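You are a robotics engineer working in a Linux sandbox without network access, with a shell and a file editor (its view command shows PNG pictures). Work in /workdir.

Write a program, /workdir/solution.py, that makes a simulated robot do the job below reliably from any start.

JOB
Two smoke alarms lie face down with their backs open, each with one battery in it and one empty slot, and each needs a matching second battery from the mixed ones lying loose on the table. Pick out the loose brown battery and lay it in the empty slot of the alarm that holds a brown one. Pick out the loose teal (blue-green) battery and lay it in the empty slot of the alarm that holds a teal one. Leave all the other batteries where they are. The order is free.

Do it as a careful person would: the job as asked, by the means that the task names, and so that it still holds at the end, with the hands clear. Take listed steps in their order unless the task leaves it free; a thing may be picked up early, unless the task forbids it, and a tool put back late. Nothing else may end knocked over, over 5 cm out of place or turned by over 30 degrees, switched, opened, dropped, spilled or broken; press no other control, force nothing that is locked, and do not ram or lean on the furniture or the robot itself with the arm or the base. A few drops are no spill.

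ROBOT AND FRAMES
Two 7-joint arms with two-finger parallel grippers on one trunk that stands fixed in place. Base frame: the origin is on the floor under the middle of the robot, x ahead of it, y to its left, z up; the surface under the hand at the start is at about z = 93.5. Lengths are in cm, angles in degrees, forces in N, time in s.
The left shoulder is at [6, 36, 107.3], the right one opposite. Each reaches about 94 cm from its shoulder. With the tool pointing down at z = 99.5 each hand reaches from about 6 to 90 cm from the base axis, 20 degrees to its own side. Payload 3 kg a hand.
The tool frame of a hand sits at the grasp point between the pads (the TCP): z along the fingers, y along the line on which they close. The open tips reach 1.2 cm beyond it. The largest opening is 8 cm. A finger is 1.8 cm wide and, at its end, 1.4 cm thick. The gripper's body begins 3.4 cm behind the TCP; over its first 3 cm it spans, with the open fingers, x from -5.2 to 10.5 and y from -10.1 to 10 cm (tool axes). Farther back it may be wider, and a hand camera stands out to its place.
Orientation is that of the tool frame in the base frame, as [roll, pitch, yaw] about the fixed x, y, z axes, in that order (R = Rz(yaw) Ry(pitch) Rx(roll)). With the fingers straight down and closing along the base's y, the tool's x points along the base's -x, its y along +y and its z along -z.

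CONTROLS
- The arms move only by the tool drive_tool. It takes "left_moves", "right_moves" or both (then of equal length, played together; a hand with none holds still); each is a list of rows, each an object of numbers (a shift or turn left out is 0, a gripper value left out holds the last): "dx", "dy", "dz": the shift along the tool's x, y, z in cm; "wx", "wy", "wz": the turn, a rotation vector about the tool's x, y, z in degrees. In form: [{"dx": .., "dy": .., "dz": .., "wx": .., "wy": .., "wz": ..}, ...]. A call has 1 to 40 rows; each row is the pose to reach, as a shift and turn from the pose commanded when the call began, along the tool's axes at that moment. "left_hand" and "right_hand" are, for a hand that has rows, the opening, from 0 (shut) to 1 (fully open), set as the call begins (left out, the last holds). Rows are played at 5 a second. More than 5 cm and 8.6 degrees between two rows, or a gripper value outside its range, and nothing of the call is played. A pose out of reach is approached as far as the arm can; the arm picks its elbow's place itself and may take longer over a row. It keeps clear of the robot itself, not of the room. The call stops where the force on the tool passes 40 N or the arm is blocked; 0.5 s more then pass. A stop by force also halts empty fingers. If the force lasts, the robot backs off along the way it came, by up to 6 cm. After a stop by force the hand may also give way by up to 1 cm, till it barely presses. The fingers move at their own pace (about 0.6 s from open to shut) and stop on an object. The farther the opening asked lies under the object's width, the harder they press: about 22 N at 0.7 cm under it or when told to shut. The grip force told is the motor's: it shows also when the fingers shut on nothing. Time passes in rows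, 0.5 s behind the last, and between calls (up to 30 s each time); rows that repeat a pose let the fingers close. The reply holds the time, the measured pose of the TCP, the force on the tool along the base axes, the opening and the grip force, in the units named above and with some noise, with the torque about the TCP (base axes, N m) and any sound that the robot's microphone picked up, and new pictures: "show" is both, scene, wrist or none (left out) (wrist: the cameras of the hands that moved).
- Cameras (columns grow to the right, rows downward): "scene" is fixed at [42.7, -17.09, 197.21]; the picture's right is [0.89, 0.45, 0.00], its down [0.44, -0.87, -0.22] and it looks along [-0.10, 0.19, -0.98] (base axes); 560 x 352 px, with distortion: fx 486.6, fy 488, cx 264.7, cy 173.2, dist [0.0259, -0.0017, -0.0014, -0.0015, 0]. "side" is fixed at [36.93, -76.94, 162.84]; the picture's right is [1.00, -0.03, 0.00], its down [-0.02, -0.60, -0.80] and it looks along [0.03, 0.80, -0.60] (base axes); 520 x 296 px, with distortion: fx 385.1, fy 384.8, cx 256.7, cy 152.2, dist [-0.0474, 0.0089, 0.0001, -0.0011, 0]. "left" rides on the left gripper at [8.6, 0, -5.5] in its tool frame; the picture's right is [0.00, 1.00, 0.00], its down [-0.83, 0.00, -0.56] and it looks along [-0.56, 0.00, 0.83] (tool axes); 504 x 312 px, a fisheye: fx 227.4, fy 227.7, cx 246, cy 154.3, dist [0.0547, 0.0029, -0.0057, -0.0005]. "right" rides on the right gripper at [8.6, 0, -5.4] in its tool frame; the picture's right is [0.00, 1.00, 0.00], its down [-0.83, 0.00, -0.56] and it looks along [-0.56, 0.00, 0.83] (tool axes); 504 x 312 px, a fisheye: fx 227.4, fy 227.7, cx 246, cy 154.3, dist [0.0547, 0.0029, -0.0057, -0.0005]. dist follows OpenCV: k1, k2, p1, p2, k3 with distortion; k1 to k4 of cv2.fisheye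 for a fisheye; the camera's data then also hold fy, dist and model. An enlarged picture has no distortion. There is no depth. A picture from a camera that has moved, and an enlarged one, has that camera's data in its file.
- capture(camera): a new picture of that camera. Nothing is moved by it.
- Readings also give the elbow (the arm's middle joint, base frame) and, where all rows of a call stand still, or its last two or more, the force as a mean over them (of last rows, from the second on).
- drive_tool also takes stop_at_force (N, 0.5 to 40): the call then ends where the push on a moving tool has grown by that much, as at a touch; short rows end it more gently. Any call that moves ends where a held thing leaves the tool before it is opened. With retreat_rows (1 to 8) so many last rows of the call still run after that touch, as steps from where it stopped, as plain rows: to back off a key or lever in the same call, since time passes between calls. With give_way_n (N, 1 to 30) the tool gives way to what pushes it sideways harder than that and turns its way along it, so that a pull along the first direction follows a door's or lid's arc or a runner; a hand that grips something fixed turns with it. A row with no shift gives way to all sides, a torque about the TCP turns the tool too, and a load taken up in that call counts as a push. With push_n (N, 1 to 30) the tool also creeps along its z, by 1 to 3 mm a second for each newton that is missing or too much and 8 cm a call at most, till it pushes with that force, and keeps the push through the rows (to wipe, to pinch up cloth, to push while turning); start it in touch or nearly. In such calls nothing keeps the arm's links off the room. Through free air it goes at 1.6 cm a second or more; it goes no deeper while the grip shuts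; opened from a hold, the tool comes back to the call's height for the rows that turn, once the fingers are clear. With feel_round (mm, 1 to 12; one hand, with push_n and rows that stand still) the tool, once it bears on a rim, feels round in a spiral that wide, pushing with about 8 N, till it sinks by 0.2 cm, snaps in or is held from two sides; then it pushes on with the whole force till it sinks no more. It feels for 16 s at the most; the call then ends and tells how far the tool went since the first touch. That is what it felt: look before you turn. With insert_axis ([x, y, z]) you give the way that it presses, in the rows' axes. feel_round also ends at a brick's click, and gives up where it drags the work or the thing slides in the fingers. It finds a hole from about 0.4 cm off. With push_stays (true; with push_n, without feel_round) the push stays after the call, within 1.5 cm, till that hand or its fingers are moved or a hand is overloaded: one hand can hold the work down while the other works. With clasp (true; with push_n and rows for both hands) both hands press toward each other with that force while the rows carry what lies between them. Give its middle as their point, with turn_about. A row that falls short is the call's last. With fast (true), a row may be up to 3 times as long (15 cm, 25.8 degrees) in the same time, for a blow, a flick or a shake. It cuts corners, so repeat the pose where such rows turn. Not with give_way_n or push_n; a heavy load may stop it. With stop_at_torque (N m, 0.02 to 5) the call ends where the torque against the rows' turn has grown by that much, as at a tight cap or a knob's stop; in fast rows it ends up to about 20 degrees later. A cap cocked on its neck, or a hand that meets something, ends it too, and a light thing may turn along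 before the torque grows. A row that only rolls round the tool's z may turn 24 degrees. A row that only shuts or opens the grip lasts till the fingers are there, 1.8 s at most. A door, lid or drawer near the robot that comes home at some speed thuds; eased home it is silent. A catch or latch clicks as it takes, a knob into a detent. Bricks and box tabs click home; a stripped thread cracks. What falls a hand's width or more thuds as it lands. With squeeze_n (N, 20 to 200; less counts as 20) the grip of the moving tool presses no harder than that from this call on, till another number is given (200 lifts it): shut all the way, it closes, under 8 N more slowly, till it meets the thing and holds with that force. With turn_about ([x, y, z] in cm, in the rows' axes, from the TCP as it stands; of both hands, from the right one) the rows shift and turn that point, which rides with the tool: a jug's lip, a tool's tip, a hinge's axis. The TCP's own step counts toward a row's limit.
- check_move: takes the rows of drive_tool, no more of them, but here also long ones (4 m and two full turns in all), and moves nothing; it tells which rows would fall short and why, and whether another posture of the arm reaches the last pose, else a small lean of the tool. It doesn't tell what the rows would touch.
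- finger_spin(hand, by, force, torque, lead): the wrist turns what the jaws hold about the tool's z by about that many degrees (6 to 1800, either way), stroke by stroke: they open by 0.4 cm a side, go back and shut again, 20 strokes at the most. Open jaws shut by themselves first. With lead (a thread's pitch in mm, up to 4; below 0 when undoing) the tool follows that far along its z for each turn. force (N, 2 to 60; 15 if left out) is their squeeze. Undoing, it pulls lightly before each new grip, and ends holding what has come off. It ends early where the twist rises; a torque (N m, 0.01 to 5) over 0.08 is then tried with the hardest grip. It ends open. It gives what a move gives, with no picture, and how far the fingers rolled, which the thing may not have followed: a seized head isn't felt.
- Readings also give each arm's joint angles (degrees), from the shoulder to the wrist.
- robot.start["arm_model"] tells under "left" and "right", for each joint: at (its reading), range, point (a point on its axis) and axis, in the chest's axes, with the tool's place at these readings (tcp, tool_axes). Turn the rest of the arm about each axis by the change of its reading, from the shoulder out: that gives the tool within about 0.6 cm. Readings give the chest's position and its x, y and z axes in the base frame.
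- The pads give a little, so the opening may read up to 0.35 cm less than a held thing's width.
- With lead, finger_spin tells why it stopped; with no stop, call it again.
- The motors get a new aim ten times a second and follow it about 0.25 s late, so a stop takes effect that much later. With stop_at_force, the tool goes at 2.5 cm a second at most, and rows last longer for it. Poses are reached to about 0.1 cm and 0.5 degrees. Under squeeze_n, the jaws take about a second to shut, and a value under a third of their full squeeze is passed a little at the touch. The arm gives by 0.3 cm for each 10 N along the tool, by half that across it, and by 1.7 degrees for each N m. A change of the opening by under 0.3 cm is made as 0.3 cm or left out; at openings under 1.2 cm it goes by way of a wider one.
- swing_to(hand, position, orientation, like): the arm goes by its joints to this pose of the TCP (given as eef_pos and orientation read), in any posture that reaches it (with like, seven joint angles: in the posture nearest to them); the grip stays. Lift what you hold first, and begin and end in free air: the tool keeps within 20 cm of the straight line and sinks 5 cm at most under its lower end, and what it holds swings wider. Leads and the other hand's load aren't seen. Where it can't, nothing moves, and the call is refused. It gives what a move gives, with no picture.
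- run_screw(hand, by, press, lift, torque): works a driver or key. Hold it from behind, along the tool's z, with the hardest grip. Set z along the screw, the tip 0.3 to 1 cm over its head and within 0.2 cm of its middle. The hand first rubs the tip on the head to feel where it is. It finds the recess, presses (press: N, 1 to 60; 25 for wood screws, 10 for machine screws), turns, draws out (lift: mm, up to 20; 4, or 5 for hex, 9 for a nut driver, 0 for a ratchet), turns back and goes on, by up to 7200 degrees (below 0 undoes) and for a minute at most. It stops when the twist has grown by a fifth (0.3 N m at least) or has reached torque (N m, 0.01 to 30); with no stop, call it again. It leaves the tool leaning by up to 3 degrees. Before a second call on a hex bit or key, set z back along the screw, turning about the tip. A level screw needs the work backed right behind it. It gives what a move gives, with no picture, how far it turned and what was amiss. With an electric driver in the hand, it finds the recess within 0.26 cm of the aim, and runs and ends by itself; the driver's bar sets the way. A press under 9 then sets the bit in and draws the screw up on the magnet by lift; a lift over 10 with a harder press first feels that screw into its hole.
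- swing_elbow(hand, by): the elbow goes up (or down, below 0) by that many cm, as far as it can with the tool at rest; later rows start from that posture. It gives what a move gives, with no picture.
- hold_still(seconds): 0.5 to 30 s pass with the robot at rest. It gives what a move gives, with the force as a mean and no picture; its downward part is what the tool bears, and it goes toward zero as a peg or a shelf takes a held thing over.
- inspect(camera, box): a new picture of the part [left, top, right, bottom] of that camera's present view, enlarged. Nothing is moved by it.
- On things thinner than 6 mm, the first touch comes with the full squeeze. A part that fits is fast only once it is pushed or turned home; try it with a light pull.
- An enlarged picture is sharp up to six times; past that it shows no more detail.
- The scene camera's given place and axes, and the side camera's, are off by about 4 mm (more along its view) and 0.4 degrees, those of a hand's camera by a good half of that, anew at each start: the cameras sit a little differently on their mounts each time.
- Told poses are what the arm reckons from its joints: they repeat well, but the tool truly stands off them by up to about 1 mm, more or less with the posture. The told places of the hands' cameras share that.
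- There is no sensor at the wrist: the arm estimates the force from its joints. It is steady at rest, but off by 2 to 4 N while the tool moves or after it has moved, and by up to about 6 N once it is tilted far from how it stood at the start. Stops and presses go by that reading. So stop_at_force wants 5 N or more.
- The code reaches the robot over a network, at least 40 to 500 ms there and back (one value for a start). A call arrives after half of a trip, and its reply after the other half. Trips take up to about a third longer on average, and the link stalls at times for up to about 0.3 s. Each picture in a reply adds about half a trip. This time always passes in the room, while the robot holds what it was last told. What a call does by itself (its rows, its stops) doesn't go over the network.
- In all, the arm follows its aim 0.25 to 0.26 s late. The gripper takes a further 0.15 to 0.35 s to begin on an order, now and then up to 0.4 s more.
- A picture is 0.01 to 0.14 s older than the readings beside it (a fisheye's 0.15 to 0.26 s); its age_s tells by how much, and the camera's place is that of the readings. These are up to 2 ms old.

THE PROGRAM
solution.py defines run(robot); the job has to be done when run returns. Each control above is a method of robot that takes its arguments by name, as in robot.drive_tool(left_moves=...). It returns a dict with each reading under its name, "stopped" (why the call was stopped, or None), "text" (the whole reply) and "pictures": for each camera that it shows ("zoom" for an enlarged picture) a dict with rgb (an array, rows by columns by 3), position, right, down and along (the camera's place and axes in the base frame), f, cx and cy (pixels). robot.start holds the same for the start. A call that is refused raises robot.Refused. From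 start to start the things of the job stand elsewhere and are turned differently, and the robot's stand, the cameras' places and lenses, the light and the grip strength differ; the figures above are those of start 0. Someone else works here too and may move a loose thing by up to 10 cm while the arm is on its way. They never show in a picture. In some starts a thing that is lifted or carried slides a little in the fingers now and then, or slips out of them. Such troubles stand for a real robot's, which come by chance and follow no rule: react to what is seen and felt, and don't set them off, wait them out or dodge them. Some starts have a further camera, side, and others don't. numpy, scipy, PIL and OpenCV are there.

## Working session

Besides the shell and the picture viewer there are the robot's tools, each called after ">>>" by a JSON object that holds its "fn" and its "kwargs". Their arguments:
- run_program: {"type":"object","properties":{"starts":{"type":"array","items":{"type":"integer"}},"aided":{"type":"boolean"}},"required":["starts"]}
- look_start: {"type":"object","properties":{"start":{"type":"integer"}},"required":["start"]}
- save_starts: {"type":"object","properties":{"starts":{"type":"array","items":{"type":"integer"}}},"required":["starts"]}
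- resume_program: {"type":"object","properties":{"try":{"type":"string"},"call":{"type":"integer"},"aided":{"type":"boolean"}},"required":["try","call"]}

Start 0 reads:
time_s: 0.0
left_eef_pos: [60.88, 19.59, 121.67]
left_orientation: [180.0, 0.0, -180.0]
left_contact_force: [0.0, 0.0, 0.0]
left_moment: [0.0, 0.0, 0.0]
left_finger_gap: 8.0
left_grip_force: 0.1
left_joint angles: [11.5, 2.1, 5.2, 94.5, -0.2, 83.5, 16.8]
left_elbow: [15.0, 33.4, 138.59]
right_eef_pos: [58.77, -34.82, 122.8]
right_orientation: [-180.0, 0.0, -180.0]
right_contact_force: [0.0, 0.0, 0.0]
right_moment: [0.0, 0.0, 0.0]
right_finger_gap: 8.0
right_grip_force: 0.0
right_joint angles: [1.6, -6.0, -0.3, 102.4, 0.0, 83.6, 1.3]
right_elbow: [10.89, -35.89, 139.6]
chest position: [-0.01, 0.01, 107.28]
chest axes: [[1.0, 0.0, 0.0], [0.0, 1.0, 0.0], [0.0, 0.0, 1.0]]
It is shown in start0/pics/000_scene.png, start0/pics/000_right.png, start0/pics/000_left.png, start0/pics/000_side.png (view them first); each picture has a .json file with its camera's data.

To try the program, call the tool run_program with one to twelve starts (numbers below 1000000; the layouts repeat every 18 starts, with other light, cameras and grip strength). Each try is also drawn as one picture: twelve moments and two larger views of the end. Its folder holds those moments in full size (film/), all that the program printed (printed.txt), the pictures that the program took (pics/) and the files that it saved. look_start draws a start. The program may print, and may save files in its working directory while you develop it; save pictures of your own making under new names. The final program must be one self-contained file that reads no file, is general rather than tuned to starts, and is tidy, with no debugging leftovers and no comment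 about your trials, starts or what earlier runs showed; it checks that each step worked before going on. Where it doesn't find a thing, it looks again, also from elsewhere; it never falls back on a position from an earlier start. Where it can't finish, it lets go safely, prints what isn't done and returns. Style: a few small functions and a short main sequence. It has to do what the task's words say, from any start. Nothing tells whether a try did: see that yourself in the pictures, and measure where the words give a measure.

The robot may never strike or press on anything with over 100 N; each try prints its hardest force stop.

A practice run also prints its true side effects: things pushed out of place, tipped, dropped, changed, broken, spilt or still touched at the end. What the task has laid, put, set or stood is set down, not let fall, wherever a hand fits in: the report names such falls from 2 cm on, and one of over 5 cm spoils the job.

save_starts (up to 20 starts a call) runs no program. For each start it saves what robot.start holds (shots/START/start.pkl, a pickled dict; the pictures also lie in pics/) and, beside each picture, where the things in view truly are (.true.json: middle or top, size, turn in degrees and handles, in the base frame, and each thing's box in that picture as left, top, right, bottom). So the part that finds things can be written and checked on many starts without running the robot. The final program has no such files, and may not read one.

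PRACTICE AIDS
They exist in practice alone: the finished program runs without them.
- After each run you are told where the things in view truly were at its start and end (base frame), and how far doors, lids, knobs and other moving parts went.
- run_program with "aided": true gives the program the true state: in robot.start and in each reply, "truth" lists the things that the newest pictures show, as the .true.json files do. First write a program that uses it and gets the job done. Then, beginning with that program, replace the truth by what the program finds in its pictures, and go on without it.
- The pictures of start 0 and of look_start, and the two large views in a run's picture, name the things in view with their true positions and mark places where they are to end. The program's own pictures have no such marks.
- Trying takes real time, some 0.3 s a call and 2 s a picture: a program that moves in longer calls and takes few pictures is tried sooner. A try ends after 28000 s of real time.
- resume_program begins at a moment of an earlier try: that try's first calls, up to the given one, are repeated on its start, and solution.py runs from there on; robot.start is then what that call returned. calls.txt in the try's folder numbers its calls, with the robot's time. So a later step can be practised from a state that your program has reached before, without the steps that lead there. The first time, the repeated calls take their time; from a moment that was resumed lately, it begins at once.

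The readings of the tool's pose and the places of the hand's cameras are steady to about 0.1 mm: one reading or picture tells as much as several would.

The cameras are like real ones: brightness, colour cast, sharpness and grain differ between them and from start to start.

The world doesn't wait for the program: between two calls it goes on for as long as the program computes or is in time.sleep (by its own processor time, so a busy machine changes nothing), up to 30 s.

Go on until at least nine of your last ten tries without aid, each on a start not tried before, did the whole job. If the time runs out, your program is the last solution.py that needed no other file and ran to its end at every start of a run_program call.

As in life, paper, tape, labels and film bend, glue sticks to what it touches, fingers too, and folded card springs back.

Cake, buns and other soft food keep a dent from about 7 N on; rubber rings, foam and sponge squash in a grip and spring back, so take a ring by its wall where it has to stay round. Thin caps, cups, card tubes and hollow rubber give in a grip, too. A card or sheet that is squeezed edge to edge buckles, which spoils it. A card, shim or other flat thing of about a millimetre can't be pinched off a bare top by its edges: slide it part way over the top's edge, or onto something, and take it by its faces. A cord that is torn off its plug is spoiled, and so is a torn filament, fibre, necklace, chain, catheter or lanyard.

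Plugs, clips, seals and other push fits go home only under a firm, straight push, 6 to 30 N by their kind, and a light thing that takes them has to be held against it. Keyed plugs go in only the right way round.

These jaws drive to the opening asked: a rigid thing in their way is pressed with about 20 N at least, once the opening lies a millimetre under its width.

```bash
cd /workdir; ls -laR . | head -50; for f in start0/pics/*.json; do echo $f; cat $f; echo; done; nproc; python3 -c "import cv2, numpy, scipy; print(cv2.__version__, numpy.__version__, scipy.__version__)"
```

```text
.:
total 16
drwxr-xr-x  4 agent agent 4096 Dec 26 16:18 .
drwxr-xr-x 22 root  root  4096 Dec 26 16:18 ..
drwxr-xr-x  2 agent agent 4096 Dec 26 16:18 pics
drwxr-xr-x  3 agent agent 4096 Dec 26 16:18 start0

./pics:
total 8
drwxr-xr-x 2 agent agent 4096 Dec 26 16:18 .
drwxr-xr-x 4 agent agent 4096 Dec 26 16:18 ..

./start0:
total 12
drwxr-xr-x 3 agent agent 4096 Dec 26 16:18 .
drwxr-xr-x 4 agent agent 4096 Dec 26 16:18 ..
drwxr-xr-x 2 agent agent 4096 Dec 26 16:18 pics

./start0/pics:
total 996
drwxr-xr-x 2 agent agent   4096 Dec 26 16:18 .
drwxr-xr-x 3 agent agent   4096 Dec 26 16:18 ..
-rw-r--r-- 1 agent agent    267 Jan  1  1970 000_left.json
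-rw-r--r-- 1 agent agent 241256 Jan  1  1970 000_left.png
-rw-r--r-- 1 agent agent    271 Jan  1  1970 000_right.json
-rw-r--r-- 1 agent agent 226833 Jan  1  1970 000_right.png
-rw-r--r-- 1 agent agent    273 Jan  1  1970 000_scene.json
-rw-r--r-- 1 agent agent 308575 Jan  1  1970 000_scene.png
-rw-r--r-- 1 agent agent    275 Jan  1  1970 000_side.json
-rw-r--r-- 1 agent agent 211897 Jan  1  1970 000_side.png
start0/pics/000_left.json
{"position": [52.32, 19.56, 127.21], "right": [-0.0, 1.0, -0.0009], "down": [0.8279, 0.0005, 0.5609], "along": [0.5609, -0.0007, -0.8279], "f": 227.4, "cx": 246.0, "cy": 154.3, "fy": 227.7, "dist": [0.0547, 0.0029, -0.0057, -0.0005], "model": "fisheye", "age_s": 0.2}
start0/pics/000_right.json
{"position": [50.13, -34.95, 128.29], "right": [0.0006, 1.0, -0.001], "down": [0.8276, 0.0001, 0.5613], "along": [0.5613, -0.0012, -0.8276], "f": 227.4, "cx": 246.0, "cy": 154.3, "fy": 227.7, "dist": [0.0547, 0.0029, -0.0057, -0.0005], "model": "fisheye", "age_s": 0.192}
start0/pics/000_scene.json
{"position": [42.7, -17.09, 197.21], "right": [0.891, 0.4539, 0.0], "down": [0.443, -0.8697, -0.2175], "along": [-0.0987, 0.1938, -0.9761], "f": 486.6, "cx": 264.7, "cy": 173.2, "fy": 488.0, "dist": [0.0259, -0.0017, -0.0014, -0.0015, 0], "model": "radial", "age_s": 0.057}
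start0/pics/000_side.json
{"position": [36.93, -76.94, 162.84], "right": [0.9995, -0.0319, 0.0], "down": [-0.0191, -0.5992, -0.8003], "along": [0.0255, 0.7999, -0.5996], "f": 385.1, "cx": 256.7, "cy": 152.2, "fy": 384.8, "dist": [-0.0474, 0.0089, 0.0001, -0.0011, 0], "model": "radial", "age_s": 0.08}
2
4.12.0 2.3.5 1.16.1
```

View /workdir/start0/pics/000_scene.png

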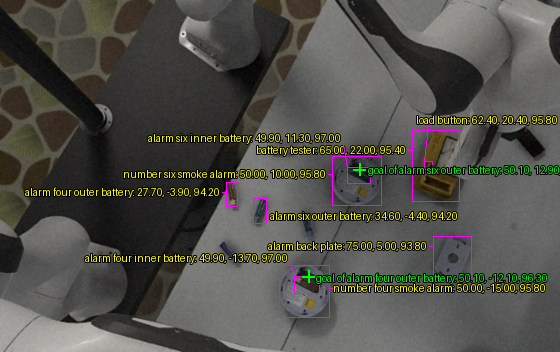

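View /workdir/start0/pics/000_right.png

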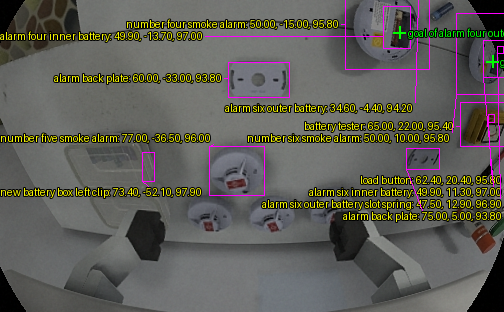

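View /workdir/start0/pics/000_left.png

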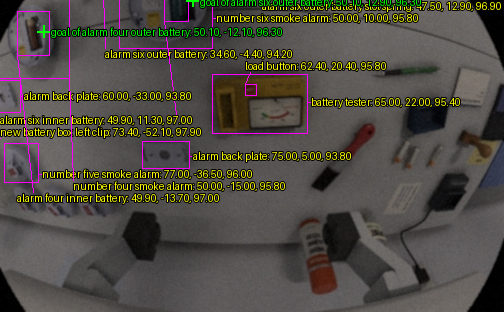

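View /workdir/start0/pics/000_side.png

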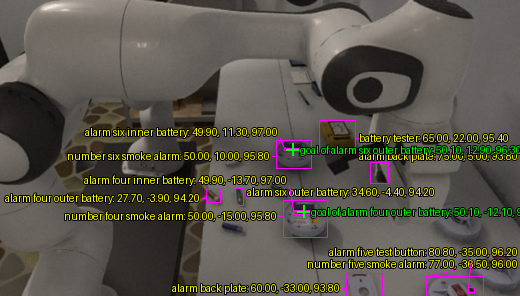

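>>> {"fn": "save_starts", "kwargs": {"starts": [0,1,2,3,4,5,6,7,8,9,10,11,12,13,14,15,16,17]}}

```text
shots/0: start.pkl, pics/000_scene.true.json, pics/000_right.true.json, pics/000_left.true.json, pics/000_side.true.json
shots/1: start.pkl, pics/000_scene.true.json, pics/000_right.true.json, pics/000_left.true.json, pics/000_side.true.json
shots/2: start.pkl, pics/000_scene.true.json, pics/000_right.true.json, pics/000_left.true.json, pics/000_side.true.json
shots/3: start.pkl, pics/000_scene.true.json, pics/000_right.true.json, pics/000_left.true.json, pics/000_side.true.json
shots/4: start.pkl, pics/000_scene.true.json, pics/000_right.true.json, pics/000_left.true.json, pics/000_side.true.json
shots/5: start.pkl, pics/000_scene.true.json, pics/000_right.true.json, pics/000_left.true.json, pics/000_side.true.json
shots/6: start.pkl, pics/000_scene.true.json, pics/000_right.true.json, pics/000_left.true.json, pics/000_side.true.json
shots/7: start.pkl, pics/000_scene.true.json, pics/000_right.true.json, pics/000_left.true.json, pics/000_side.true.json
shots/8: start.pkl, pics/000_scene.true.json, pics/000_right.true.json, pics/000_left.true.json, pics/000_side.true.json
shots/9: start.pkl, pics/000_scene.true.json, pics/000_right.true.json, pics/000_left.true.json, pics/000_side.true.json
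shots/10: start.pkl, pics/000_scene.true.json, pics/000_right.true.json, pics/000_left.true.json, pics/000_side.true.json
shots/11: start.pkl, pics/000_scene.true.json, pics/000_right.true.json, pics/000_left.true.json, pics/000_side.true.json
shots/12: start.pkl, pics/000_scene.true.json, pics/000_right.true.json, pics/000_left.true.json, pics/000_side.true.json
shots/13: start.pkl, pics/000_scene.true.json, pics/000_right.true.json, pics/000_left.true.json, pics/000_side.true.json
shots/14: start.pkl, pics/000_scene.true.json, pics/000_right.true.json, pics/000_left.true.json, pics/000_side.true.json
shots/15: start.pkl, pics/000_scene.true.json, pics/000_right.true.json, pics/000_left.true.json, pics/000_side.true.json
shots/16: start.pkl, pics/000_scene.true.json, pics/000_right.true.json, pics/000_left.true.json, pics/000_side.true.json
shots/17: start.pkl, pics/000_scene.true.json, pics/000_right.true.json, pics/000_left.true.json, pics/000_side.true.json
```

```bash
cd /workdir; ls shots/0 shots/0/pics; cat shots/0/pics/000_scene.true.json; echo; cat shots/0/pics/000_right.true.json; echo; python3 -c "
import pickle
d=pickle.load(open('shots/0/start.pkl','rb'))
for k,v in d.items():
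    if k=='pictures':
        for c,p in v.items(): print(c,{a:(b if a!='rgb' else b.shape) for a,b in p.items()})
    else: print(k,repr(v))
"
```

```text
shots/0:
pics
start.pkl

shots/0/pics:
000_left.json
000_left.png
000_left.true.json
000_right.json
000_right.png
000_right.true.json
000_scene.json
000_scene.png
000_scene.true.json
000_side.json
000_side.png
000_side.true.json
{"time_s": 0.0, "things": [{"name": "alarm four outer battery", "centre": [27.7, -3.9, 94.2], "size": [5.0, 1.4, 1.4], "yaw": -51.0, "tilt": 0, "foot_top_z": [93.5, 94.9], "box": [226, 182, 237, 206]}, {"name": "alarm four outer battery slot", "top": [50.1, -12.1, 96.3], "size": [1.6, 5.4], "yaw": -90.0}, {"name": "alarm six outer battery", "centre": [34.6, -4.4, 94.2], "size": [5.0, 1.4, 1.4], "yaw": -83.0, "tilt": 0, "foot_top_z": [93.5, 94.9], "box": [253, 198, 266, 223]}, {"name": "alarm six outer battery slot", "top": [50.1, 12.9, 96.3], "size": [1.6, 5.4], "yaw": -90.0}, {"name": "load button", "centre": [62.4, 20.4, 95.8], "handles": [[62.4, 20.4, 96.2]], "moves": "slides", "axis": [0.0, 0.0, -1.0], "now": -0.0, "shut_open": [0.0, 0.2], "box": [424, 161, 432, 169]}, {"name": "battery tester", "centre": [65.0, 22.0, 95.4], "size": [13.5, 8.2, 3.7], "yaw": -86.0, "tilt": 0, "foot_top_z": [93.5, 97.2], "box": [412, 130, 459, 201]}, {"name": "alarm six inner battery", "centre": [49.9, 11.3, 97.0], "size": [5.0, 1.4, 1.4], "yaw": -180.0, "tilt": 90, "foot_top_z": [96.3, 97.7], "box": [347, 167, 370, 183]}, {"name": "alarm six outer battery slot spring", "centre": [47.5, 12.9, 96.9], "moves": "slides", "axis": [-1.0, 0.0, 0.0], "now": -0.0, "shut_open": [0.0, 0.4]}, {"name": "alarm back plate", "centre": [60.0, -33.0, 93.8], "size": [9.1, 5.4, 0.5], "yaw": -90.0, "tilt": 0, "foot_top_z": [93.5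, 94.0]}, {"name": "number six smoke alarm", "centre": [50.0, 10.0, 95.8], "size": [10.0, 10.0, 4.7], "yaw": -90.0, "tilt": 0, "foot_top_z": [93.5, 98.2], "box": [332, 156, 381, 205]}, {"name": "number five smoke alarm", "centre": [77.0, -36.5, 96.0], "size": [10.0, 10.0, 4.7], "yaw": -78.0, "tilt": 180, "foot_top_z": [93.6, 98.3]}, {"name": "new battery box left clip", "centre": [73.4, -52.1, 97.9], "handles": [[73.3, -51.9, 97.1]], "moves": "turns", "axis": [1.0, 0.05, 0.0], "pivot": [73.4, -52.1, 98.9], "now": -0.0, "shut_open": [0.0, 95.0]}, {"name": "number four smoke alarm", "centre": [50.0, -15.0, 95.8], "size": [10.0, 10.0, 4.7], "yaw": -90.0, "tilt": 0, "foot_top_z": [93.5, 98.2], "box": [279, 265, 329, 317]}, {"name": "alarm four inner battery", "centre": [49.9, -13.7, 97.0], "size": [5.0, 1.4, 1.4], "yaw": -180.0, "tilt": 0, "foot_top_z": [96.3, 97.7], "box": [294, 276, 319, 293]}, {"name": "alarm five test button", "centre": [80.8, -35.0, 96.2], "handles": [[80.8, -35.0, 96.5]], "moves": "slides", "axis": [0.0, 0.0, -1.0], "now": -0.0, "shut_open": [0.0, 0.1]}, {"name": "alarm back plate", "centre": [75.0, 5.0, 93.8], "size": [9.1, 5.4, 0.5], "yaw": -90.0, "tilt": 0, "foot_top_z": [93.5, 94.0], "box": [433, 236, 471, 281]}]}
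{"time_s": 0.0, "things": [{"name": "alarm four outer battery", "centre": [27.7, -3.9, 94.2], "size": [5.0, 1.4, 1.4], "yaw": -51.0, "tilt": 0, "foot_top_z": [93.5, 94.9]}, {"name": "alarm four outer battery slot", "top": [50.1, -12.1, 96.3], "size": [1.6, 5.4], "yaw": -90.0}, {"name": "alarm six outer battery", "centre": [34.6, -4.4, 94.2], "size": [5.0, 1.4, 1.4], "yaw": -83.0, "tilt": 0, "foot_top_z": [93.5, 94.9], "box": [419, -65, 459, -34]}, {"name": "alarm six outer battery slot", "top": [50.1, 12.9, 96.3], "size": [1.6, 5.4], "yaw": -90.0}, {"name": "load button", "centre": [62.4, 20.4, 95.8], "handles": [[62.4, 20.4, 96.2]], "moves": "slides", "axis": [0.0, 0.0, -1.0], "now": -0.0, "shut_open": [0.0, 0.2], "box": [488, 114, 494, 122]}, {"name": "battery tester", "centre": [65.0, 22.0, 95.4], "size": [13.5, 8.2, 3.7], "yaw": -86.0, "tilt": 0, "foot_top_z": [93.5, 97.2], "box": [460, 102, 509, 146]}, {"name": "alarm six inner battery", "centre": [49.9, 11.3, 97.0], "size": [5.0, 1.4, 1.4], "yaw": -180.0, "tilt": 90, "foot_top_z": [96.3, 97.7], "box": [483, 40, 504, 77]}, {"name": "alarm six outer battery slot spring", "centre": [47.5, 12.9, 96.9], "moves": "slides", "axis": [-1.0, 0.0, 0.0], "now": -0.0, "shut_open": [0.0, 0.4], "box": [497, 46, 503, 53]}, {"name": "alarm back plate", "centre": [60.0, -33.0, 93.8], "size": [9.1, 5.4, 0.5], "yaw": -90.0, "tilt": 0, "foot_top_z": [93.5, 94.0], "box": [228, 62, 289, 97]}, {"name": "number six smoke alarm", "centre": [50.0, 10.0, 95.8], "size": [10.0, 10.0, 4.7], "yaw": -90.0, "tilt": 0, "foot_top_z": [93.5, 98.2], "box": [456, 13, 515, 94]}, {"name": "number five smoke alarm", "centre": [77.0, -36.5, 96.0], "size": [10.0, 10.0, 4.7], "yaw": -78.0, "tilt": 180, "foot_top_z": [93.6, 98.3], "box": [209, 146, 264, 195]},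 {"name": "new battery box left clip", "centre": [73.4, -52.1, 97.9], "handles": [[73.3, -51.9, 97.1]], "moves": "turns", "axis": [1.0, 0.05, 0.0], "pivot": [73.4, -52.1, 98.9], "now": -0.0, "shut_open": [0.0, 95.0], "box": [142, 152, 154, 181]}, {"name": "number four smoke alarm", "centre": [50.0, -15.0, 95.8], "size": [10.0, 10.0, 4.7], "yaw": -90.0, "tilt": 0, "foot_top_z": [93.5, 98.2], "box": [345, -19, 429, 69]}, {"name": "alarm four inner battery", "centre": [49.9, -13.7, 97.0], "size": [5.0, 1.4, 1.4], "yaw": -180.0, "tilt": 0, "foot_top_z": [96.3, 97.7], "box": [383, 6, 410, 48]}, {"name": "alarm five test button", "centre": [80.8, -35.0, 96.2], "handles": [[80.8, -35.0, 96.5]], "moves": "slides", "axis": [0.0, 0.0, -1.0], "now": -0.0, "shut_open": [0.0, 0.1]}, {"name": "alarm back plate", "centre": [75.0, 5.0, 93.8], "size": [9.1, 5.4, 0.5], "yaw": -90.0, "tilt": 0, "foot_top_z": [93.5, 94.0], "box": [406, 148, 439, 169]}]}
stopped None
text 'time_s: 0.0\nleft_eef_pos: [60.88, 19.59, 121.67]\nleft_orientation: [180.0, 0.0, -180.0]\nleft_contact_force: [0.0, 0.0, 0.0]\nleft_moment: [0.0, 0.0, 0.0]\nleft_finger_gap: 8.0\nleft_grip_force: 0.1\nleft_joint angles: [11.5, 2.1, 5.2, 94.5, -0.2, 83.5, 16.8]\nleft_elbow: [15.0, 33.4, 138.59]\nright_eef_pos: [58.77, -34.82, 122.8]\nright_orientation: [-180.0, 0.0, -180.0]\nright_contact_force: [0.0, 0.0, 0.0]\nright_moment: [0.0, 0.0, 0.0]\nright_finger_gap: 8.0\nright_grip_force: 0.0\nright_joint angles: [1.6, -6.0, -0.3, 102.4, 0.0, 83.6, 1.3]\nright_elbow: [10.89, -35.89, 139.6]\nchest position: [-0.01, 0.01, 107.28]\nchest axes: [[1.0, 0.0, 0.0], [0.0, 1.0, 0.0], [0.0, 0.0, 1.0]]'
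time_s 0.0
left_eef_pos [60.88, 19.59, 121.67]
left_orientation [180.0, 0.0, -180.0]
left_contact_force [0.0, 0.0, 0.0]
left_moment [0.0, 0.0, 0.0]
left_finger_gap 8.0
left_grip_force 0.1
left_joint angles [11.5, 2.1, 5.2, 94.5, -0.2, 83.5, 16.8]
left_elbow [15.0, 33.4, 138.59]
right_eef_pos [58.77, -34.82, 122.8]
right_orientation [-180.0, 0.0, -180.0]
right_contact_force [0.0, 0.0, 0.0]
right_moment [0.0, 0.0, 0.0]
right_finger_gap 8.0
right_grip_force 0.0
right_joint angles [1.6, -6.0, -0.3, 102.4, 0.0, 83.6, 1.3]
right_elbow [10.89, -35.89, 139.6]
chest position [-0.01, 0.01, 107.28]
chest axes [[1.0, 0.0, 0.0], [0.0, 1.0, 0.0], [0.0, 0.0, 1.0]]
scene {'position': array([ 42.7 , -17.09, 197.21]), 'right': array([0.891 , 0.4539, 0.    ]), 'down': array([ 0.443 , -0.8697, -0.2175]), 'along': array([-0.0987,  0.1938, -0.9761]), 'f': 486.6, 'cx': 264.7, 'cy': 173.2, 'fy': 488.0, 'dist': array([ 0.0259, -0.0017, -0.0014, -0.0015,  0.    ]), 'model': 'radial', 'age_s': 0.057, 'rgb': (352, 560, 3)}
right {'position': array([ 50.13, -34.95, 128.29]), 'right': array([ 6.e-04,  1.e+00, -1.e-03]), 'down': array([8.276e-01, 1.000e-04, 5.613e-01]), 'along': array([ 0.5613, -0.0012, -0.8276]), 'f': 227.4, 'cx': 246.0, 'cy': 154.3, 'fy': 227.7, 'dist': array([ 0.0547,  0.0029, -0.0057, -0.0005]), 'model': 'fisheye', 'age_s': 0.192, 'rgb': (312, 504, 3)}
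left {'position': array([ 52.32,  19.56, 127.21]), 'right': array([-0.e+00,  1.e+00, -9.e-04]), 'down': array([8.279e-01, 5.000e-04, 5.609e-01]), 'along': array([ 5.609e-01, -7.000e-04, -8.279e-01]), 'f': 227.4, 'cx': 246.0, 'cy': 154.3, 'fy': 227.7, 'dist': array([ 0.0547,  0.0029, -0.0057, -0.0005]), 'model': 'fisheye', 'age_s': 0.2, 'rgb': (312, 504, 3)}
side {'position': array([ 36.93, -76.94, 162.84]), 'right': array([ 0.9995, -0.0319,  0.    ]), 'down': array([-0.0191, -0.5992, -0.8003]), 'along': array([ 0.0255,  0.7999, -0.5996]), 'f': 385.1, 'cx': 256.7, 'cy': 152.2, 'fy': 384.8, 'dist': array([-0.0474,  0.0089,  0.0001, -0.0011,  0.    ]), 'model': 'radial', 'age_s': 0.08, 'rgb': (296, 520, 3)}
arm_model {'left': {'at': [11.52, 2.1, 5.23, 94.48, -0.18, 83.46, 16.81], 'range': [[-164.0, 164.0], [-99.0, 99.0], [-164.0, 164.0], [6.0, 174.0], [-164.0, 164.0], [-33.0, 179.0], [-209.0, 119.0]], 'point': [[6.0, 36.0, 0.0], [6.0, 36.0, 0.0], [7.13, 35.77, 31.58], [15.03, 33.39, 31.28], [52.46, 22.14, 35.08], [52.46, 22.14, 35.08], [60.88, 19.6, 24.38]], 'axis': [[0.0, 0.0, -1.0], [0.1998, 0.9798, 0.0], [-0.0358, 0.0073, -0.9993], [0.2882, 0.9576, -0.0033], [-0.9512, 0.2867, 0.1144], [0.2885, 0.9575, -0.0002], [0.0005, 0.0001, 1.0]], 'slides': [False, False, False, False, False, False, False], 'tcp': [60.88, 19.6, 14.38], 'tool_axes': [[-1.0, -0.0007, 0.0005], [-0.0007, 1.0, -0.0001], [-0.0005, -0.0001, -1.0]]}, 'right': {'at': [1.65, -5.99, -0.34, 102.39, -0.04, 83.61, 1.3], 'range': [[-164.0, 164.0], [-99.0, 99.0], [-164.0, 164.0], [6.0, 174.0], [-164.0, 164.0], [-33.0, 179.0], [-209.0, 119.0]], 'point': [[6.0, -36.0, 0.0], [6.0, -36.0, 0.0], [2.7, -36.09, 31.43], [10.91, -35.91, 32.29], [49.98, -35.02, 36.21], [49.98, -35.02, 36.21], [58.77, -34.82, 25.5]], 'axis': [[0.0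, 0.0, 1.0], [-0.0288, 0.9996, 0.0], [-0.1044, -0.003, 0.9945], [-0.0229, 0.9997, 0.0006], [0.9935, 0.0228, -0.1115], [-0.0229, 0.9997, 0.0], [-0.0001, 0.0, -1.0]], 'slides': [False, False, False, False, False, False, False], 'tcp': [58.77, -34.82, 15.5], 'tool_axes': [[-1.0, -0.0002, 0.0002], [-0.0002, 1.0, 0.0], [-0.0001, 0.0, -1.0]]}}
```

```bash
cd /workdir; mkdir -p v; cat > mont.py <<'E'
import pickle,cv2,numpy as np,sys
ims=[]
for s in range(18):
    d=pickle.load(open(f'shots/{s}/start.pkl','rb'))
    im=d['pictures']['scene']['rgb'][:,:,::-1].copy()
    print(s,im.shape,list(d['pictures']),d['left_eef_pos'],d['right_eef_pos'],d['pictures']['scene']['position'],d['pictures']['scene']['f'])
    im=cv2.resize(im,(560,352))
    cv2.putText(im,str(s),(5,20),0,0.7,(0,255,255),2)
    ims.append(im)
for k in range(2):
    cv2.imwrite(f'v/m{k}.png',np.vstack([np.hstack(ims[k*9+r*3:k*9+r*3+3]) for r in range(3)]))
E
python3 mont.py
```

```text
0 (352, 560, 3) ['scene', 'right', 'left', 'side'] [60.88, 19.59, 121.67] [58.77, -34.82, 122.8] [ 42.7  -17.09 197.21] 486.6
1 (352, 560, 3) ['scene', 'right', 'left', 'side'] [52.54, 26.26, 123.34] [47.66, -9.18, 129.5] [ 22.43   9.26 186.73] 486.6
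2 (352, 560, 3) ['scene', 'right', 'left', 'side'] [47.91, 7.6, 124.24] [44.14, -37.54, 121.99] [ 62.74 -19.09 185.99] 436.3
3 (352, 560, 3) ['scene', 'right', 'left', 'side'] [58.83, 8.9, 120.68] [45.93, -31.69, 120.94] [ 34.23  -3.62 188.11] 445.0
4 (352, 560, 3) ['scene', 'right', 'left', 'side'] [55.69, 5.99, 124.4] [46.44, -32.37, 127.82] [ 50.62 -14.45 185.43] 458.2
5 (352, 560, 3) ['scene', 'right', 'left', 'side'] [59.93, 19.77, 119.58] [45.52, -27.02, 126.04] [ 12.47  16.29 189.  ] 436.9
6 (352, 560, 3) ['scene', 'right', 'left', 'side'] [51.6, 34.52, 127.43] [56.67, -13.16, 124.73] [ 12.58   4.62 185.2 ] 481.4
7 (352, 560, 3) ['scene', 'right', 'left', 'side'] [56.4, 13.45, 121.27] [48.98, -33.13, 122.79] [ 11.07   1.16 185.95] 486.6
8 (352, 560, 3) ['scene', 'right', 'left', 'side'] [47.39, 19.93, 128.52] [52.67, -18.94, 130.06] [ 10.14  -2.41 194.17] 478.9
9 (352, 560, 3) ['scene', 'right', 'left', 'side'] [53.62, 35.14, 126.07] [60.93, -8.9, 123.86] [ 17.4   24.42 190.93] 451.8
10 (352, 560, 3) ['scene', 'right', 'left', 'side'] [48.2, 38.57, 122.84] [47.85, -7.81, 130.16] [ 17.87  11.34 195.  ] 486.6
11 (352, 560, 3) ['scene', 'right', 'left', 'side'] [55.39, 15.68, 120.09] [58.13, -24.81, 122.54] [  8.19  -2.71 189.88] 435.4
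12 (352, 560, 3) ['scene', 'right', 'left', 'side'] [58.84, 25.58, 124.63] [54.04, -19.15, 121.82] [ 18.71   2.73 231.78] 486.6
13 (352, 560, 3) ['scene', 'right', 'left', 'side'] [47.59, 9.58, 129.61] [46.78, -39.0, 122.28] [  9.62 -23.14 191.34] 431.2
14 (352, 560, 3) ['scene', 'right', 'left', 'side'] [58.45, 10.1, 125.57] [53.28, -31.17, 126.87] [ 16.73 -15.94 186.12] 346.2
15 (352, 560, 3) ['scene', 'right', 'left', 'side'] [50.24, 19.99, 129.95] [60.73, -22.69, 129.43] [ 11.03 -22.18 192.7 ] 328.3
16 (352, 560, 3) ['scene', 'right', 'left', 'side'] [59.83, 29.63, 126.54] [49.91, -20.05, 123.31] [ 18.64  -1.54 193.78] 399.6
17 (352, 560, 3) ['scene', 'right', 'left', 'side'] [47.77, 25.06, 130.1] [58.97, -27.14, 128.01] [ 12.64   7.92 196.33] 396.3
```

View /workdir/v/m0.png

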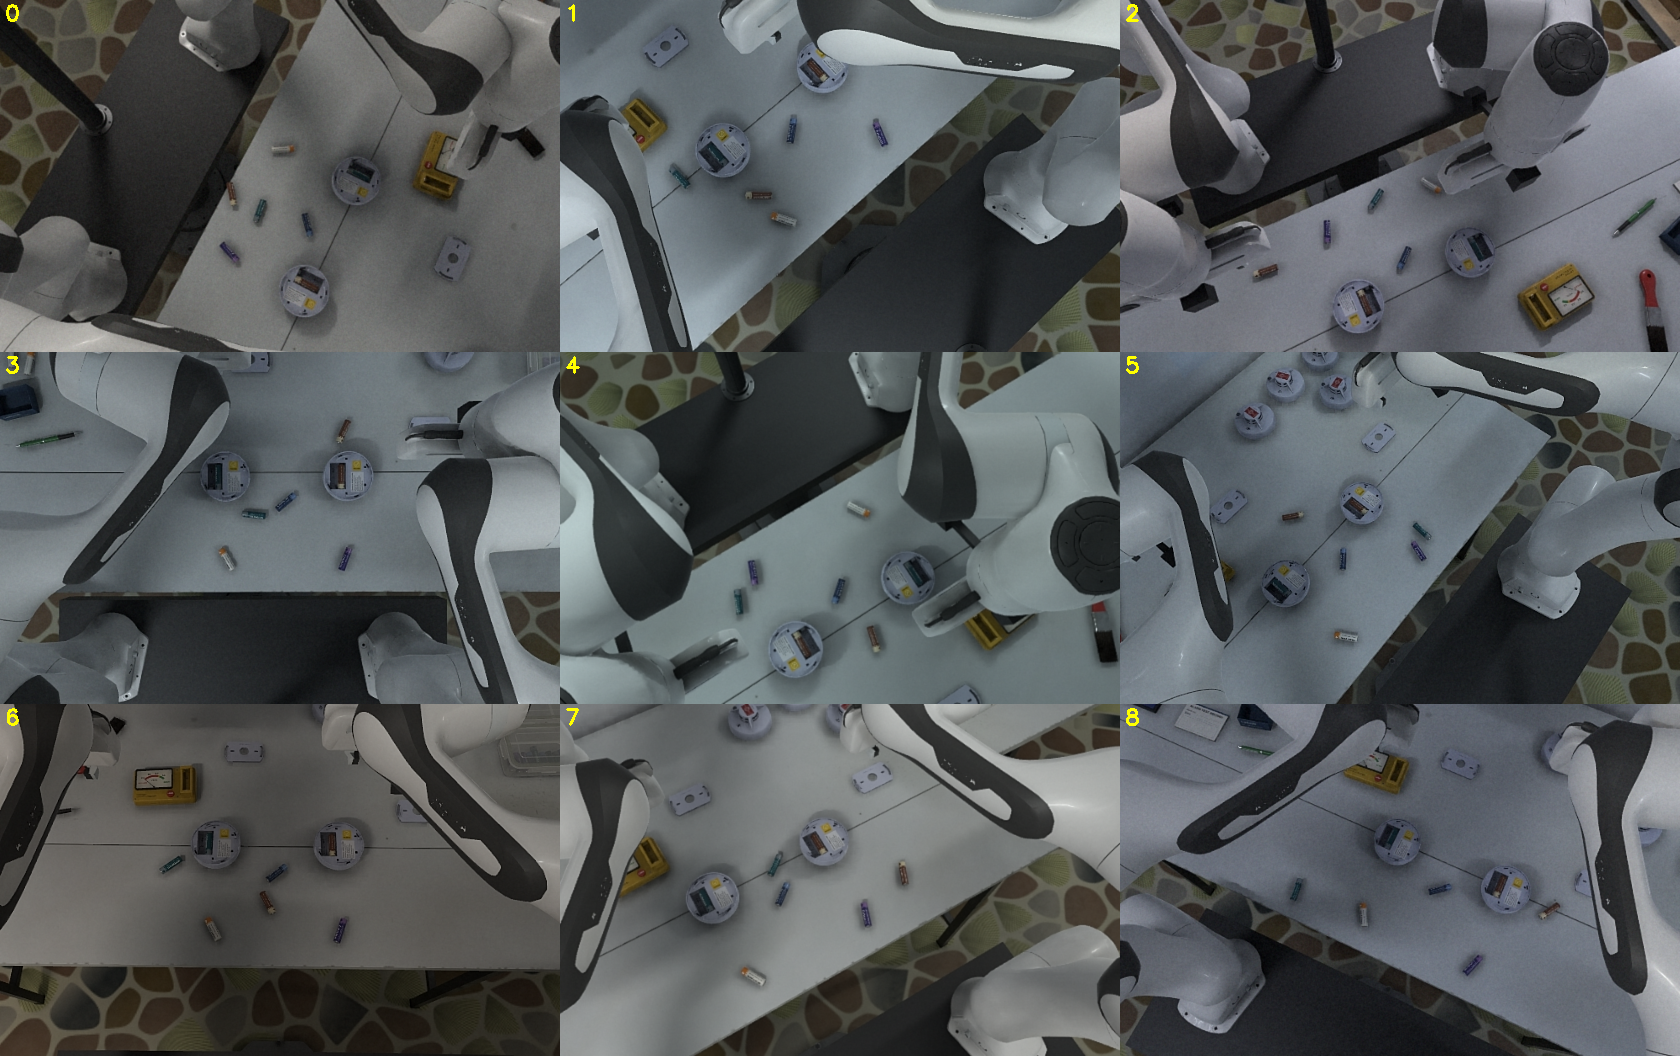

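View /workdir/v/m1.png

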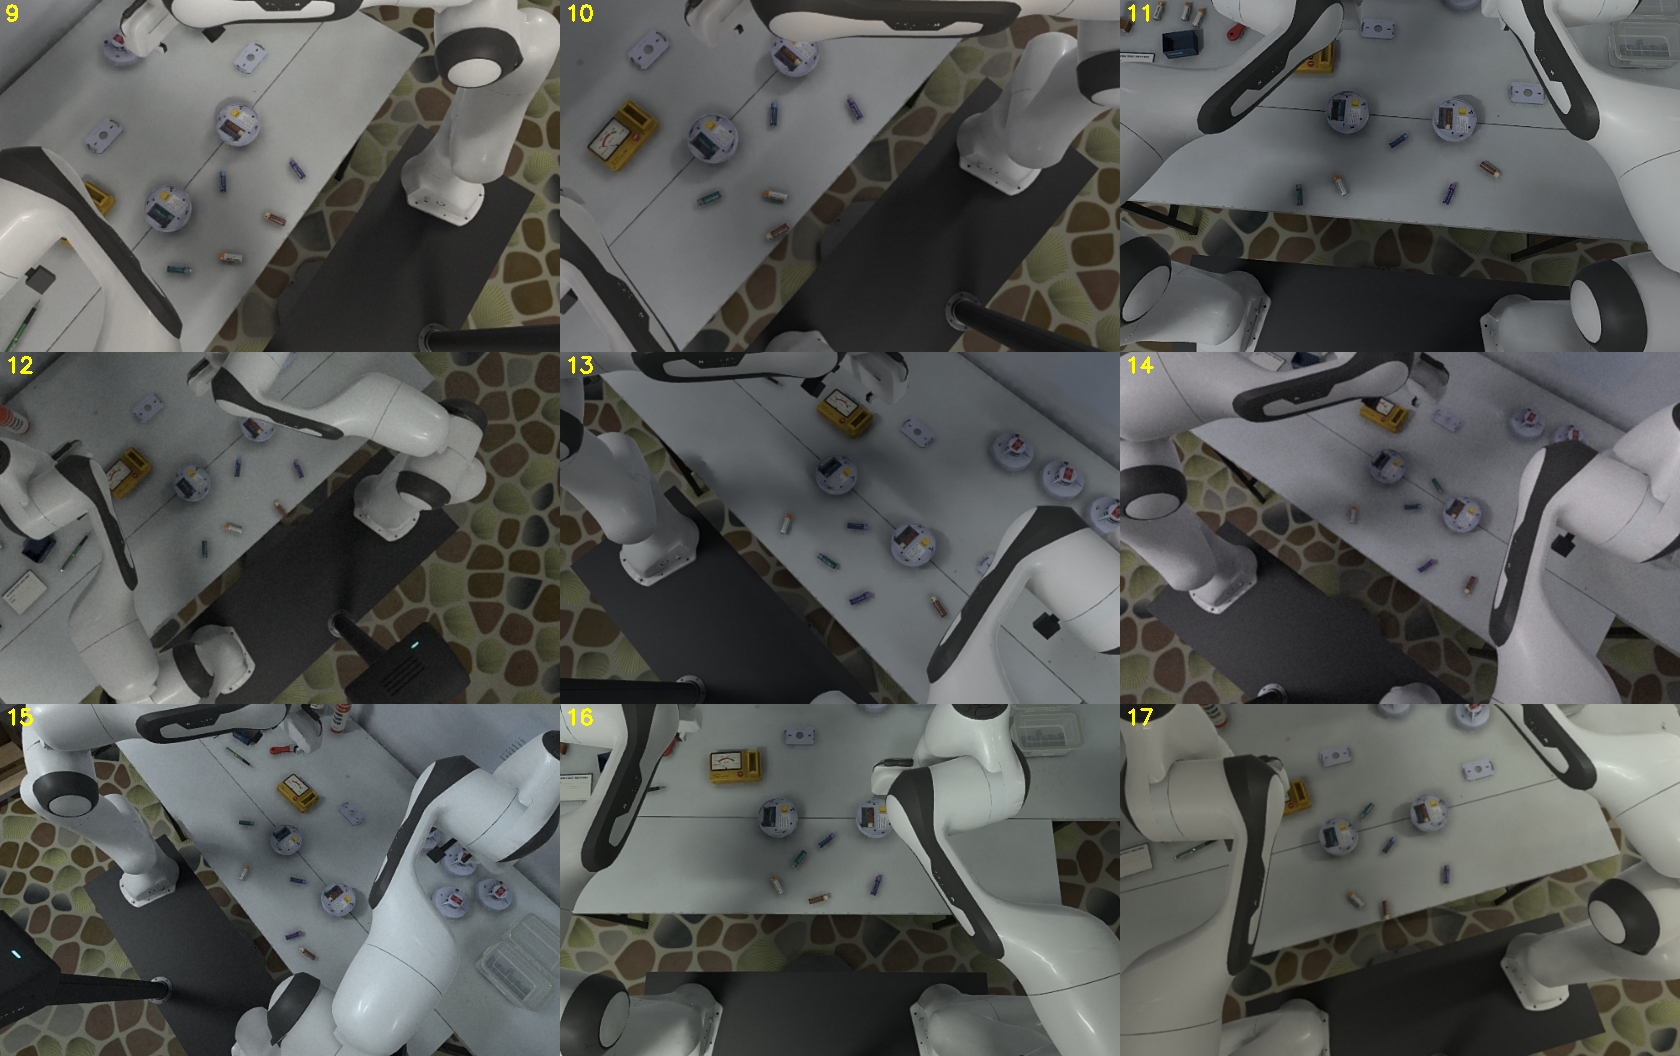

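```bash
cd /workdir; cat > tr.py <<'E'
import json,glob
for s in range(18):
    T={}
    for f in glob.glob(f'shots/{s}/pics/*.true.json'):
        for t in json.load(open(f))['things']:
            T[(t['name'],str(t.get('centre',t.get('top'))))]=t
    print('---',s)
    for (n,_),t in sorted(T.items()):
        if ('battery' in n and 'box' not in n and 'spring' not in n) or 'smoke' in n and t['tilt']==0:
            print('  ',n,t.get('centre',t.get('top')),t.get('yaw'),t.get('tilt'))
E
python3 tr.py
```

```text
--- 0
   alarm four inner battery [49.9, -13.7, 97.0] -180.0 0
   alarm four outer battery [27.7, -3.9, 94.2] -51.0 0
   alarm four outer battery slot [50.1, -12.1, 96.3] -90.0 None
   alarm six inner battery [49.9, 11.3, 97.0] -180.0 90
   alarm six outer battery [34.6, -4.4, 94.2] -83.0 0
   alarm six outer battery slot [50.1, 12.9, 96.3] -90.0 None
   battery tester [65.0, 22.0, 95.4] -86.0 0
   number four smoke alarm [50.0, -15.0, 95.8] -90.0 0
   number six smoke alarm [50.0, 10.0, 95.8] -90.0 0
--- 1
   alarm four inner battery [49.9, -13.7, 97.0] -180.0 0
   alarm four outer battery [39.6, 10.6, 94.2] 48.0 0
   alarm four outer battery slot [50.1, -12.1, 96.3] -90.0 None
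   alarm six inner battery [49.9, 11.3, 97.0] -180.0 90
   alarm six outer battery [52.3, 19.7, 94.2] 2.0 0
   alarm six outer battery slot [50.1, 12.9, 96.3] -90.0 None
   battery tester [65.0, 22.0, 95.4] -86.0 0
   empty battery carton [65.5, 53.5, 95.0] -76.0 0
   new battery [33.0, -15.0, 94.2] -20.0 0
   number four smoke alarm [50.0, -15.0, 95.8] -90.0 0
   number six smoke alarm [50.0, 10.0, 95.8] -90.0 0
   rechargeable battery [33.0, 10.0, 94.2] 30.0 0
   spent battery [45.0, -2.5, 94.2] -50.0 0
--- 2
   alarm four inner battery [54.9, -18.7, 97.0] -180.0 0
   alarm four outer battery [40.2, -34.6, 94.2] -96.0 0
   alarm four outer battery slot [55.1, -17.1, 96.3] -90.0 None
   alarm six inner battery [54.9, 6.3, 97.0] -180.0 90
   alarm six outer battery [35.7, -7.5, 94.2] -56.0 0
   alarm six outer battery slot [55.1, 7.9, 96.3] -90.0 None
   battery tester [70.0, 17.0, 95.4] -86.0 0
   new battery [38.0, -20.0, 94.2] -20.0 0
   number four smoke alarm [55.0, -20.0, 95.8] -90.0 0
   number six smoke alarm [55.0, 5.0, 95.8] -90.0 0
   rechargeable battery [38.0, 5.0, 94.2] 30.0 0
   spent battery [50.0, -7.5, 94.2] -50.0 0
--- 3
   alarm four inner battery [44.9, -18.7, 97.0] -180.0 0
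   alarm four outer battery [54.7, -19.6, 94.2] 156.0 0
   alarm four outer battery slot [45.1, -17.1, 96.3] -90.0 None
   alarm six inner battery [44.9, 6.3, 97.0] -180.0 90
   alarm six outer battery [37.3, -0.7, 94.2] 85.0 0
   alarm six outer battery slot [45.1, 7.9, 96.3] -90.0 None
   battery tester [60.0, 17.0, 95.4] -86.0 0
   new battery [28.0, -20.0, 94.2] -20.0 0
   number four smoke alarm [45.0, -20.0, 95.8] -90.0 0
   number six smoke alarm [45.0, 5.0, 95.8] -90.0 0
   spent battery [40.0, -7.5, 94.2] -50.0 0
--- 4
   alarm four inner battery [49.9, -18.7, 97.0] -180.0 0
   alarm four outer battery [56.3, -6.5, 94.2] -15.0 0
   alarm four outer battery slot [50.1, -17.1, 96.3] -90.0 None
   alarm six inner battery [49.9, 6.3, 97.0] -180.0 90
   alarm six outer battery [36.4, -25.2, 94.2] 157.0 0
   alarm six outer battery slot [50.1, 7.9, 96.3] -90.0 None
   battery tester [65.0, 17.0, 95.4] -86.0 0
   new battery [33.0, -20.0, 94.2] -20.0 0
   number four smoke alarm [50.0, -20.0, 95.8] -90.0 0
   number six smoke alarm [50.0, 5.0, 95.8] -90.0 0
   rechargeable battery [33.0, 5.0, 94.2] 30.0 0
   spent battery [45.0, -7.5, 94.2] -50.0 0
--- 5
   alarm four inner battery [44.9, -13.7, 97.0] -180.0 0
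   alarm four outer battery [56.2, -2.9, 94.2] -129.0 0
   alarm four outer battery slot [45.1, -12.1, 96.3] -90.0 None
   alarm six inner battery [44.9, 11.3, 97.0] -180.0 90
   alarm six outer battery [30.3, -19.4, 94.2] 174.0 0
   alarm six outer battery slot [45.1, 12.9, 96.3] -90.0 None
   battery tester [60.0, 22.0, 95.4] -86.0 0
   number four smoke alarm [45.0, -15.0, 95.8] -90.0 0
   number six smoke alarm [45.0, 10.0, 95.8] -90.0 0
--- 6
   alarm four inner battery [54.9, -8.7, 97.0] -180.0 0
   alarm four outer battery [43.5, 4.3, 94.2] -153.0 0
   alarm four outer battery slot [55.1, -7.1, 96.3] -90.0 None
   alarm six inner battery [54.9, 16.3, 97.0] -180.0 90
   alarm six outer battery [51.5, 24.4, 94.2] 128.0 0
   alarm six outer battery slot [55.1, 17.9, 96.3] -90.0 None
   battery tester [70.0, 27.0, 95.4] -86.0 0
   new battery [38.0, -10.0, 94.2] -20.0 0
   number four smoke alarm [55.0, -10.0, 95.8] -90.0 0
   number six smoke alarm [55.0, 15.0, 95.8] -90.0 0
   rechargeable battery [38.0, 15.0, 94.2] 30.0 0
   spent battery [50.0, 2.5, 94.2] -50.0 0
--- 7
   alarm four inner battery [49.9, -18.7, 97.0] -180.0 0
   alarm four outer battery [36.8, -31.3, 94.2] -23.0 0
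   alarm four outer battery slot [50.1, -17.1, 96.3] -90.0 None
   alarm six inner battery [49.9, 6.3, 97.0] -180.0 90
   alarm six outer battery [51.5, -9.1, 94.2] -51.0 0
   alarm six outer battery slot [50.1, 7.9, 96.3] -90.0 None
   battery tester [65.0, 17.0, 95.4] -86.0 0
   new battery [33.0, -20.0, 94.2] -20.0 0
   number four smoke alarm [50.0, -20.0, 95.8] -90.0 0
   number six smoke alarm [50.0, 5.0, 95.8] -90.0 0
   rechargeable battery [33.0, 5.0, 94.2] 30.0 0
   spent battery [45.0, -7.5, 94.2] -50.0 0
--- 8
   alarm four inner battery [44.9, -13.7, 97.0] -180.0 0
   alarm four outer battery [45.4, -25.5, 94.2] 149.0 0
   alarm four outer battery slot [45.1, -12.1, 96.3] -90.0 None
   alarm six inner battery [44.9, 11.3, 97.0] -180.0 90
   alarm six outer battery [26.9, 25.4, 94.2] 9.0 0
   alarm six outer battery slot [45.1, 12.9, 96.3] -90.0 None
   battery tester [60.0, 22.0, 95.4] -86.0 0
   new battery [28.0, -15.0, 94.2] -20.0 0
   number four smoke alarm [45.0, -15.0, 95.8] -90.0 0
   number six smoke alarm [45.0, 10.0, 95.8] -90.0 0
   rechargeable battery [28.0, 10.0, 94.2] 30.0 0
   spent battery [40.0, -2.5, 94.2] -50.0 0
--- 9
   alarm four inner battery [49.9, -8.7, 97.0] -180.0 0
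   alarm four outer battery [30.3, 2.5, 94.2] 10.0 0
   alarm four outer battery slot [50.1, -7.1, 96.3] -90.0 None
   alarm six inner battery [49.9, 16.3, 97.0] -180.0 90
   alarm six outer battery [40.2, 23.6, 94.2] -149.0 0
   alarm six outer battery slot [50.1, 17.9, 96.3] -90.0 None
   battery tester [65.0, 27.0, 95.4] -86.0 0
   number four smoke alarm [50.0, -10.0, 95.8] -90.0 0
   number six smoke alarm [50.0, 15.0, 95.8] -90.0 0
   spent battery [45.0, 2.5, 94.2] -50.0 0
--- 10
   alarm four inner battery [49.9, -13.7, 97.0] -180.0 0
   alarm four outer battery [27.6, 15.2, 94.2] 73.0 0
   alarm four outer battery slot [50.1, -12.1, 96.3] -90.0 None
   alarm six inner battery [49.9, 11.3, 97.0] -180.0 90
   alarm six outer battery [42.8, 19.6, 94.2] 65.0 0
   alarm six outer battery slot [50.1, 12.9, 96.3] -90.0 None
   battery tester [65.0, 22.0, 95.4] -86.0 0
   empty battery carton [65.5, 53.5, 95.0] -76.0 0
   new battery [33.0, -15.0, 94.2] -20.0 0
   number four smoke alarm [50.0, -15.0, 95.8] -90.0 0
   number six smoke alarm [50.0, 10.0, 95.8] -90.0 0
   rechargeable battery [74.0, 51.0, 94.2] -11.0 135
   spent battery [45.0, -2.5, 94.2] -50.0 0
--- 11
   alarm four inner battery [49.9, -13.7, 97.0] -180.0 0
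   alarm four outer battery [39.6, -24.1, 94.2] -122.0 0
   alarm four outer battery slot [50.1, -12.1, 96.3] -90.0 None
   alarm six inner battery [49.9, 11.3, 97.0] -180.0 90
   alarm six outer battery [30.0, 19.1, 94.2] 11.0 0
   alarm six outer battery slot [50.1, 12.9, 96.3] -90.0 None
   battery tester [65.0, 22.0, 95.4] -86.0 0
   number four smoke alarm [50.0, -15.0, 95.8] -90.0 0
   number six smoke alarm [50.0, 10.0, 95.8] -90.0 0
   rechargeable battery [33.0, 10.0, 94.2] 30.0 0
   spent battery [45.0, -2.5, 94.2] -50.0 0
--- 12
   alarm four inner battery [44.9, -18.7, 97.0] -180.0 0
   alarm four outer battery [23.1, -8.5, 94.2] -6.0 0
   alarm four outer battery slot [45.1, -17.1, 96.3] -90.0 None
   alarm six inner battery [44.9, 6.3, 97.0] -180.0 90
   alarm six outer battery [29.1, 15.0, 94.2] 141.0 0
   alarm six outer battery slot [45.1, 7.9, 96.3] -90.0 None
   battery tester [60.0, 17.0, 95.4] -86.0 0
   number four smoke alarm [45.0, -20.0, 95.8] -90.0 0
   number six smoke alarm [45.0, 5.0, 95.8] -90.0 0
   spent battery [40.0, -7.5, 94.2] -50.0 0
--- 13
   alarm four inner battery [44.9, -13.7, 97.0] -180.0 0
   alarm four outer battery [39.3, -28.5, 94.2] 76.0 0
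   alarm four outer battery slot [45.1, -12.1, 96.3] -90.0 None
   alarm six inner battery [44.9, 11.3, 97.0] -180.0 90
   alarm six outer battery [28.7, -3.5, 94.2] 101.0 0
   alarm six outer battery slot [45.1, 12.9, 96.3] -90.0 None
   new battery [67.1, -56.4, 94.5] 3.0 68
   new battery [67.5, -54.9, 94.5] 3.0 90
   number four smoke alarm [45.0, -15.0, 95.8] -90.0 0
   number six smoke alarm [45.0, 10.0, 95.8] -90.0 0
   spent battery [40.0, -2.5, 94.2] -50.0 0
--- 14
   alarm four inner battery [54.9, -13.7, 97.0] -180.0 0
   alarm four outer battery [40.3, -27.3, 94.2] -174.0 0
   alarm four outer battery slot [55.1, -12.1, 96.3] -90.0 None
   alarm six inner battery [54.9, 11.3, 97.0] -180.0 90
   alarm six outer battery [59.4, -4.8, 94.2] -117.0 0
   alarm six outer battery slot [55.1, 12.9, 96.3] -90.0 None
   battery tester [70.0, 22.0, 95.4] -86.0 0
   new battery [38.0, -15.0, 94.2] -20.0 0
   number four smoke alarm [55.0, -15.0, 95.8] -90.0 0
   number six smoke alarm [55.0, 10.0, 95.8] -90.0 0
   rechargeable battery [38.0, 10.0, 94.2] 30.0 0
   spent battery [50.0, -2.5, 94.2] -50.0 0
--- 15
   alarm four inner battery [44.9, -13.7, 97.0] -180.0 0
   alarm four outer battery [27.8, -21.5, 94.2] 107.0 0
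   alarm four outer battery slot [45.1, -12.1, 96.3] -90.0 None
   alarm six inner battery [44.9, 11.3, 97.0] -180.0 90
   alarm six outer battery [39.3, 23.9, 94.2] -44.0 0
   alarm six outer battery slot [45.1, 12.9, 96.3] -90.0 None
   battery tester [60.0, 22.0, 95.4] -86.0 0
   number four smoke alarm [45.0, -15.0, 95.8] -90.0 0
   number six smoke alarm [45.0, 10.0, 95.8] -90.0 0
--- 16
   alarm four inner battery [54.9, -13.7, 97.0] -180.0 0
   alarm four outer battery [34.5, -0.4, 94.2] -74.0 0
   alarm four outer battery slot [55.1, -12.1, 96.3] -90.0 None
   alarm six inner battery [54.9, 11.3, 97.0] -180.0 90
   alarm six outer battery [44.9, 4.7, 94.2] 144.0 0
   alarm six outer battery slot [55.1, 12.9, 96.3] -90.0 None
   battery tester [70.0, 22.0, 95.4] -86.0 0
   empty battery carton [70.5, 53.5, 95.0] -76.0 0
   new battery [38.0, -15.0, 94.2] -20.0 0
   number four smoke alarm [55.0, -15.0, 95.8] -90.0 0
   number six smoke alarm [55.0, 10.0, 95.8] -90.0 0
   spent battery [50.0, -2.5, 94.2] -50.0 0
--- 17
   alarm four inner battery [49.9, -13.7, 97.0] -180.0 0
   alarm four outer battery [28.1, 3.1, 94.2] 173.0 0
   alarm four outer battery slot [50.1, -12.1, 96.3] -90.0 None
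   alarm six inner battery [49.9, 11.3, 97.0] -180.0 90
   alarm six outer battery [56.2, 0.8, 94.2] 127.0 0
   alarm six outer battery slot [50.1, 12.9, 96.3] -90.0 None
   battery tester [65.0, 22.0, 95.4] -86.0 0
   number four smoke alarm [50.0, -15.0, 95.8] -90.0 0
   number six smoke alarm [50.0, 10.0, 95.8] -90.0 0
   rechargeable battery [33.0, 10.0, 94.2] 30.0 0
```

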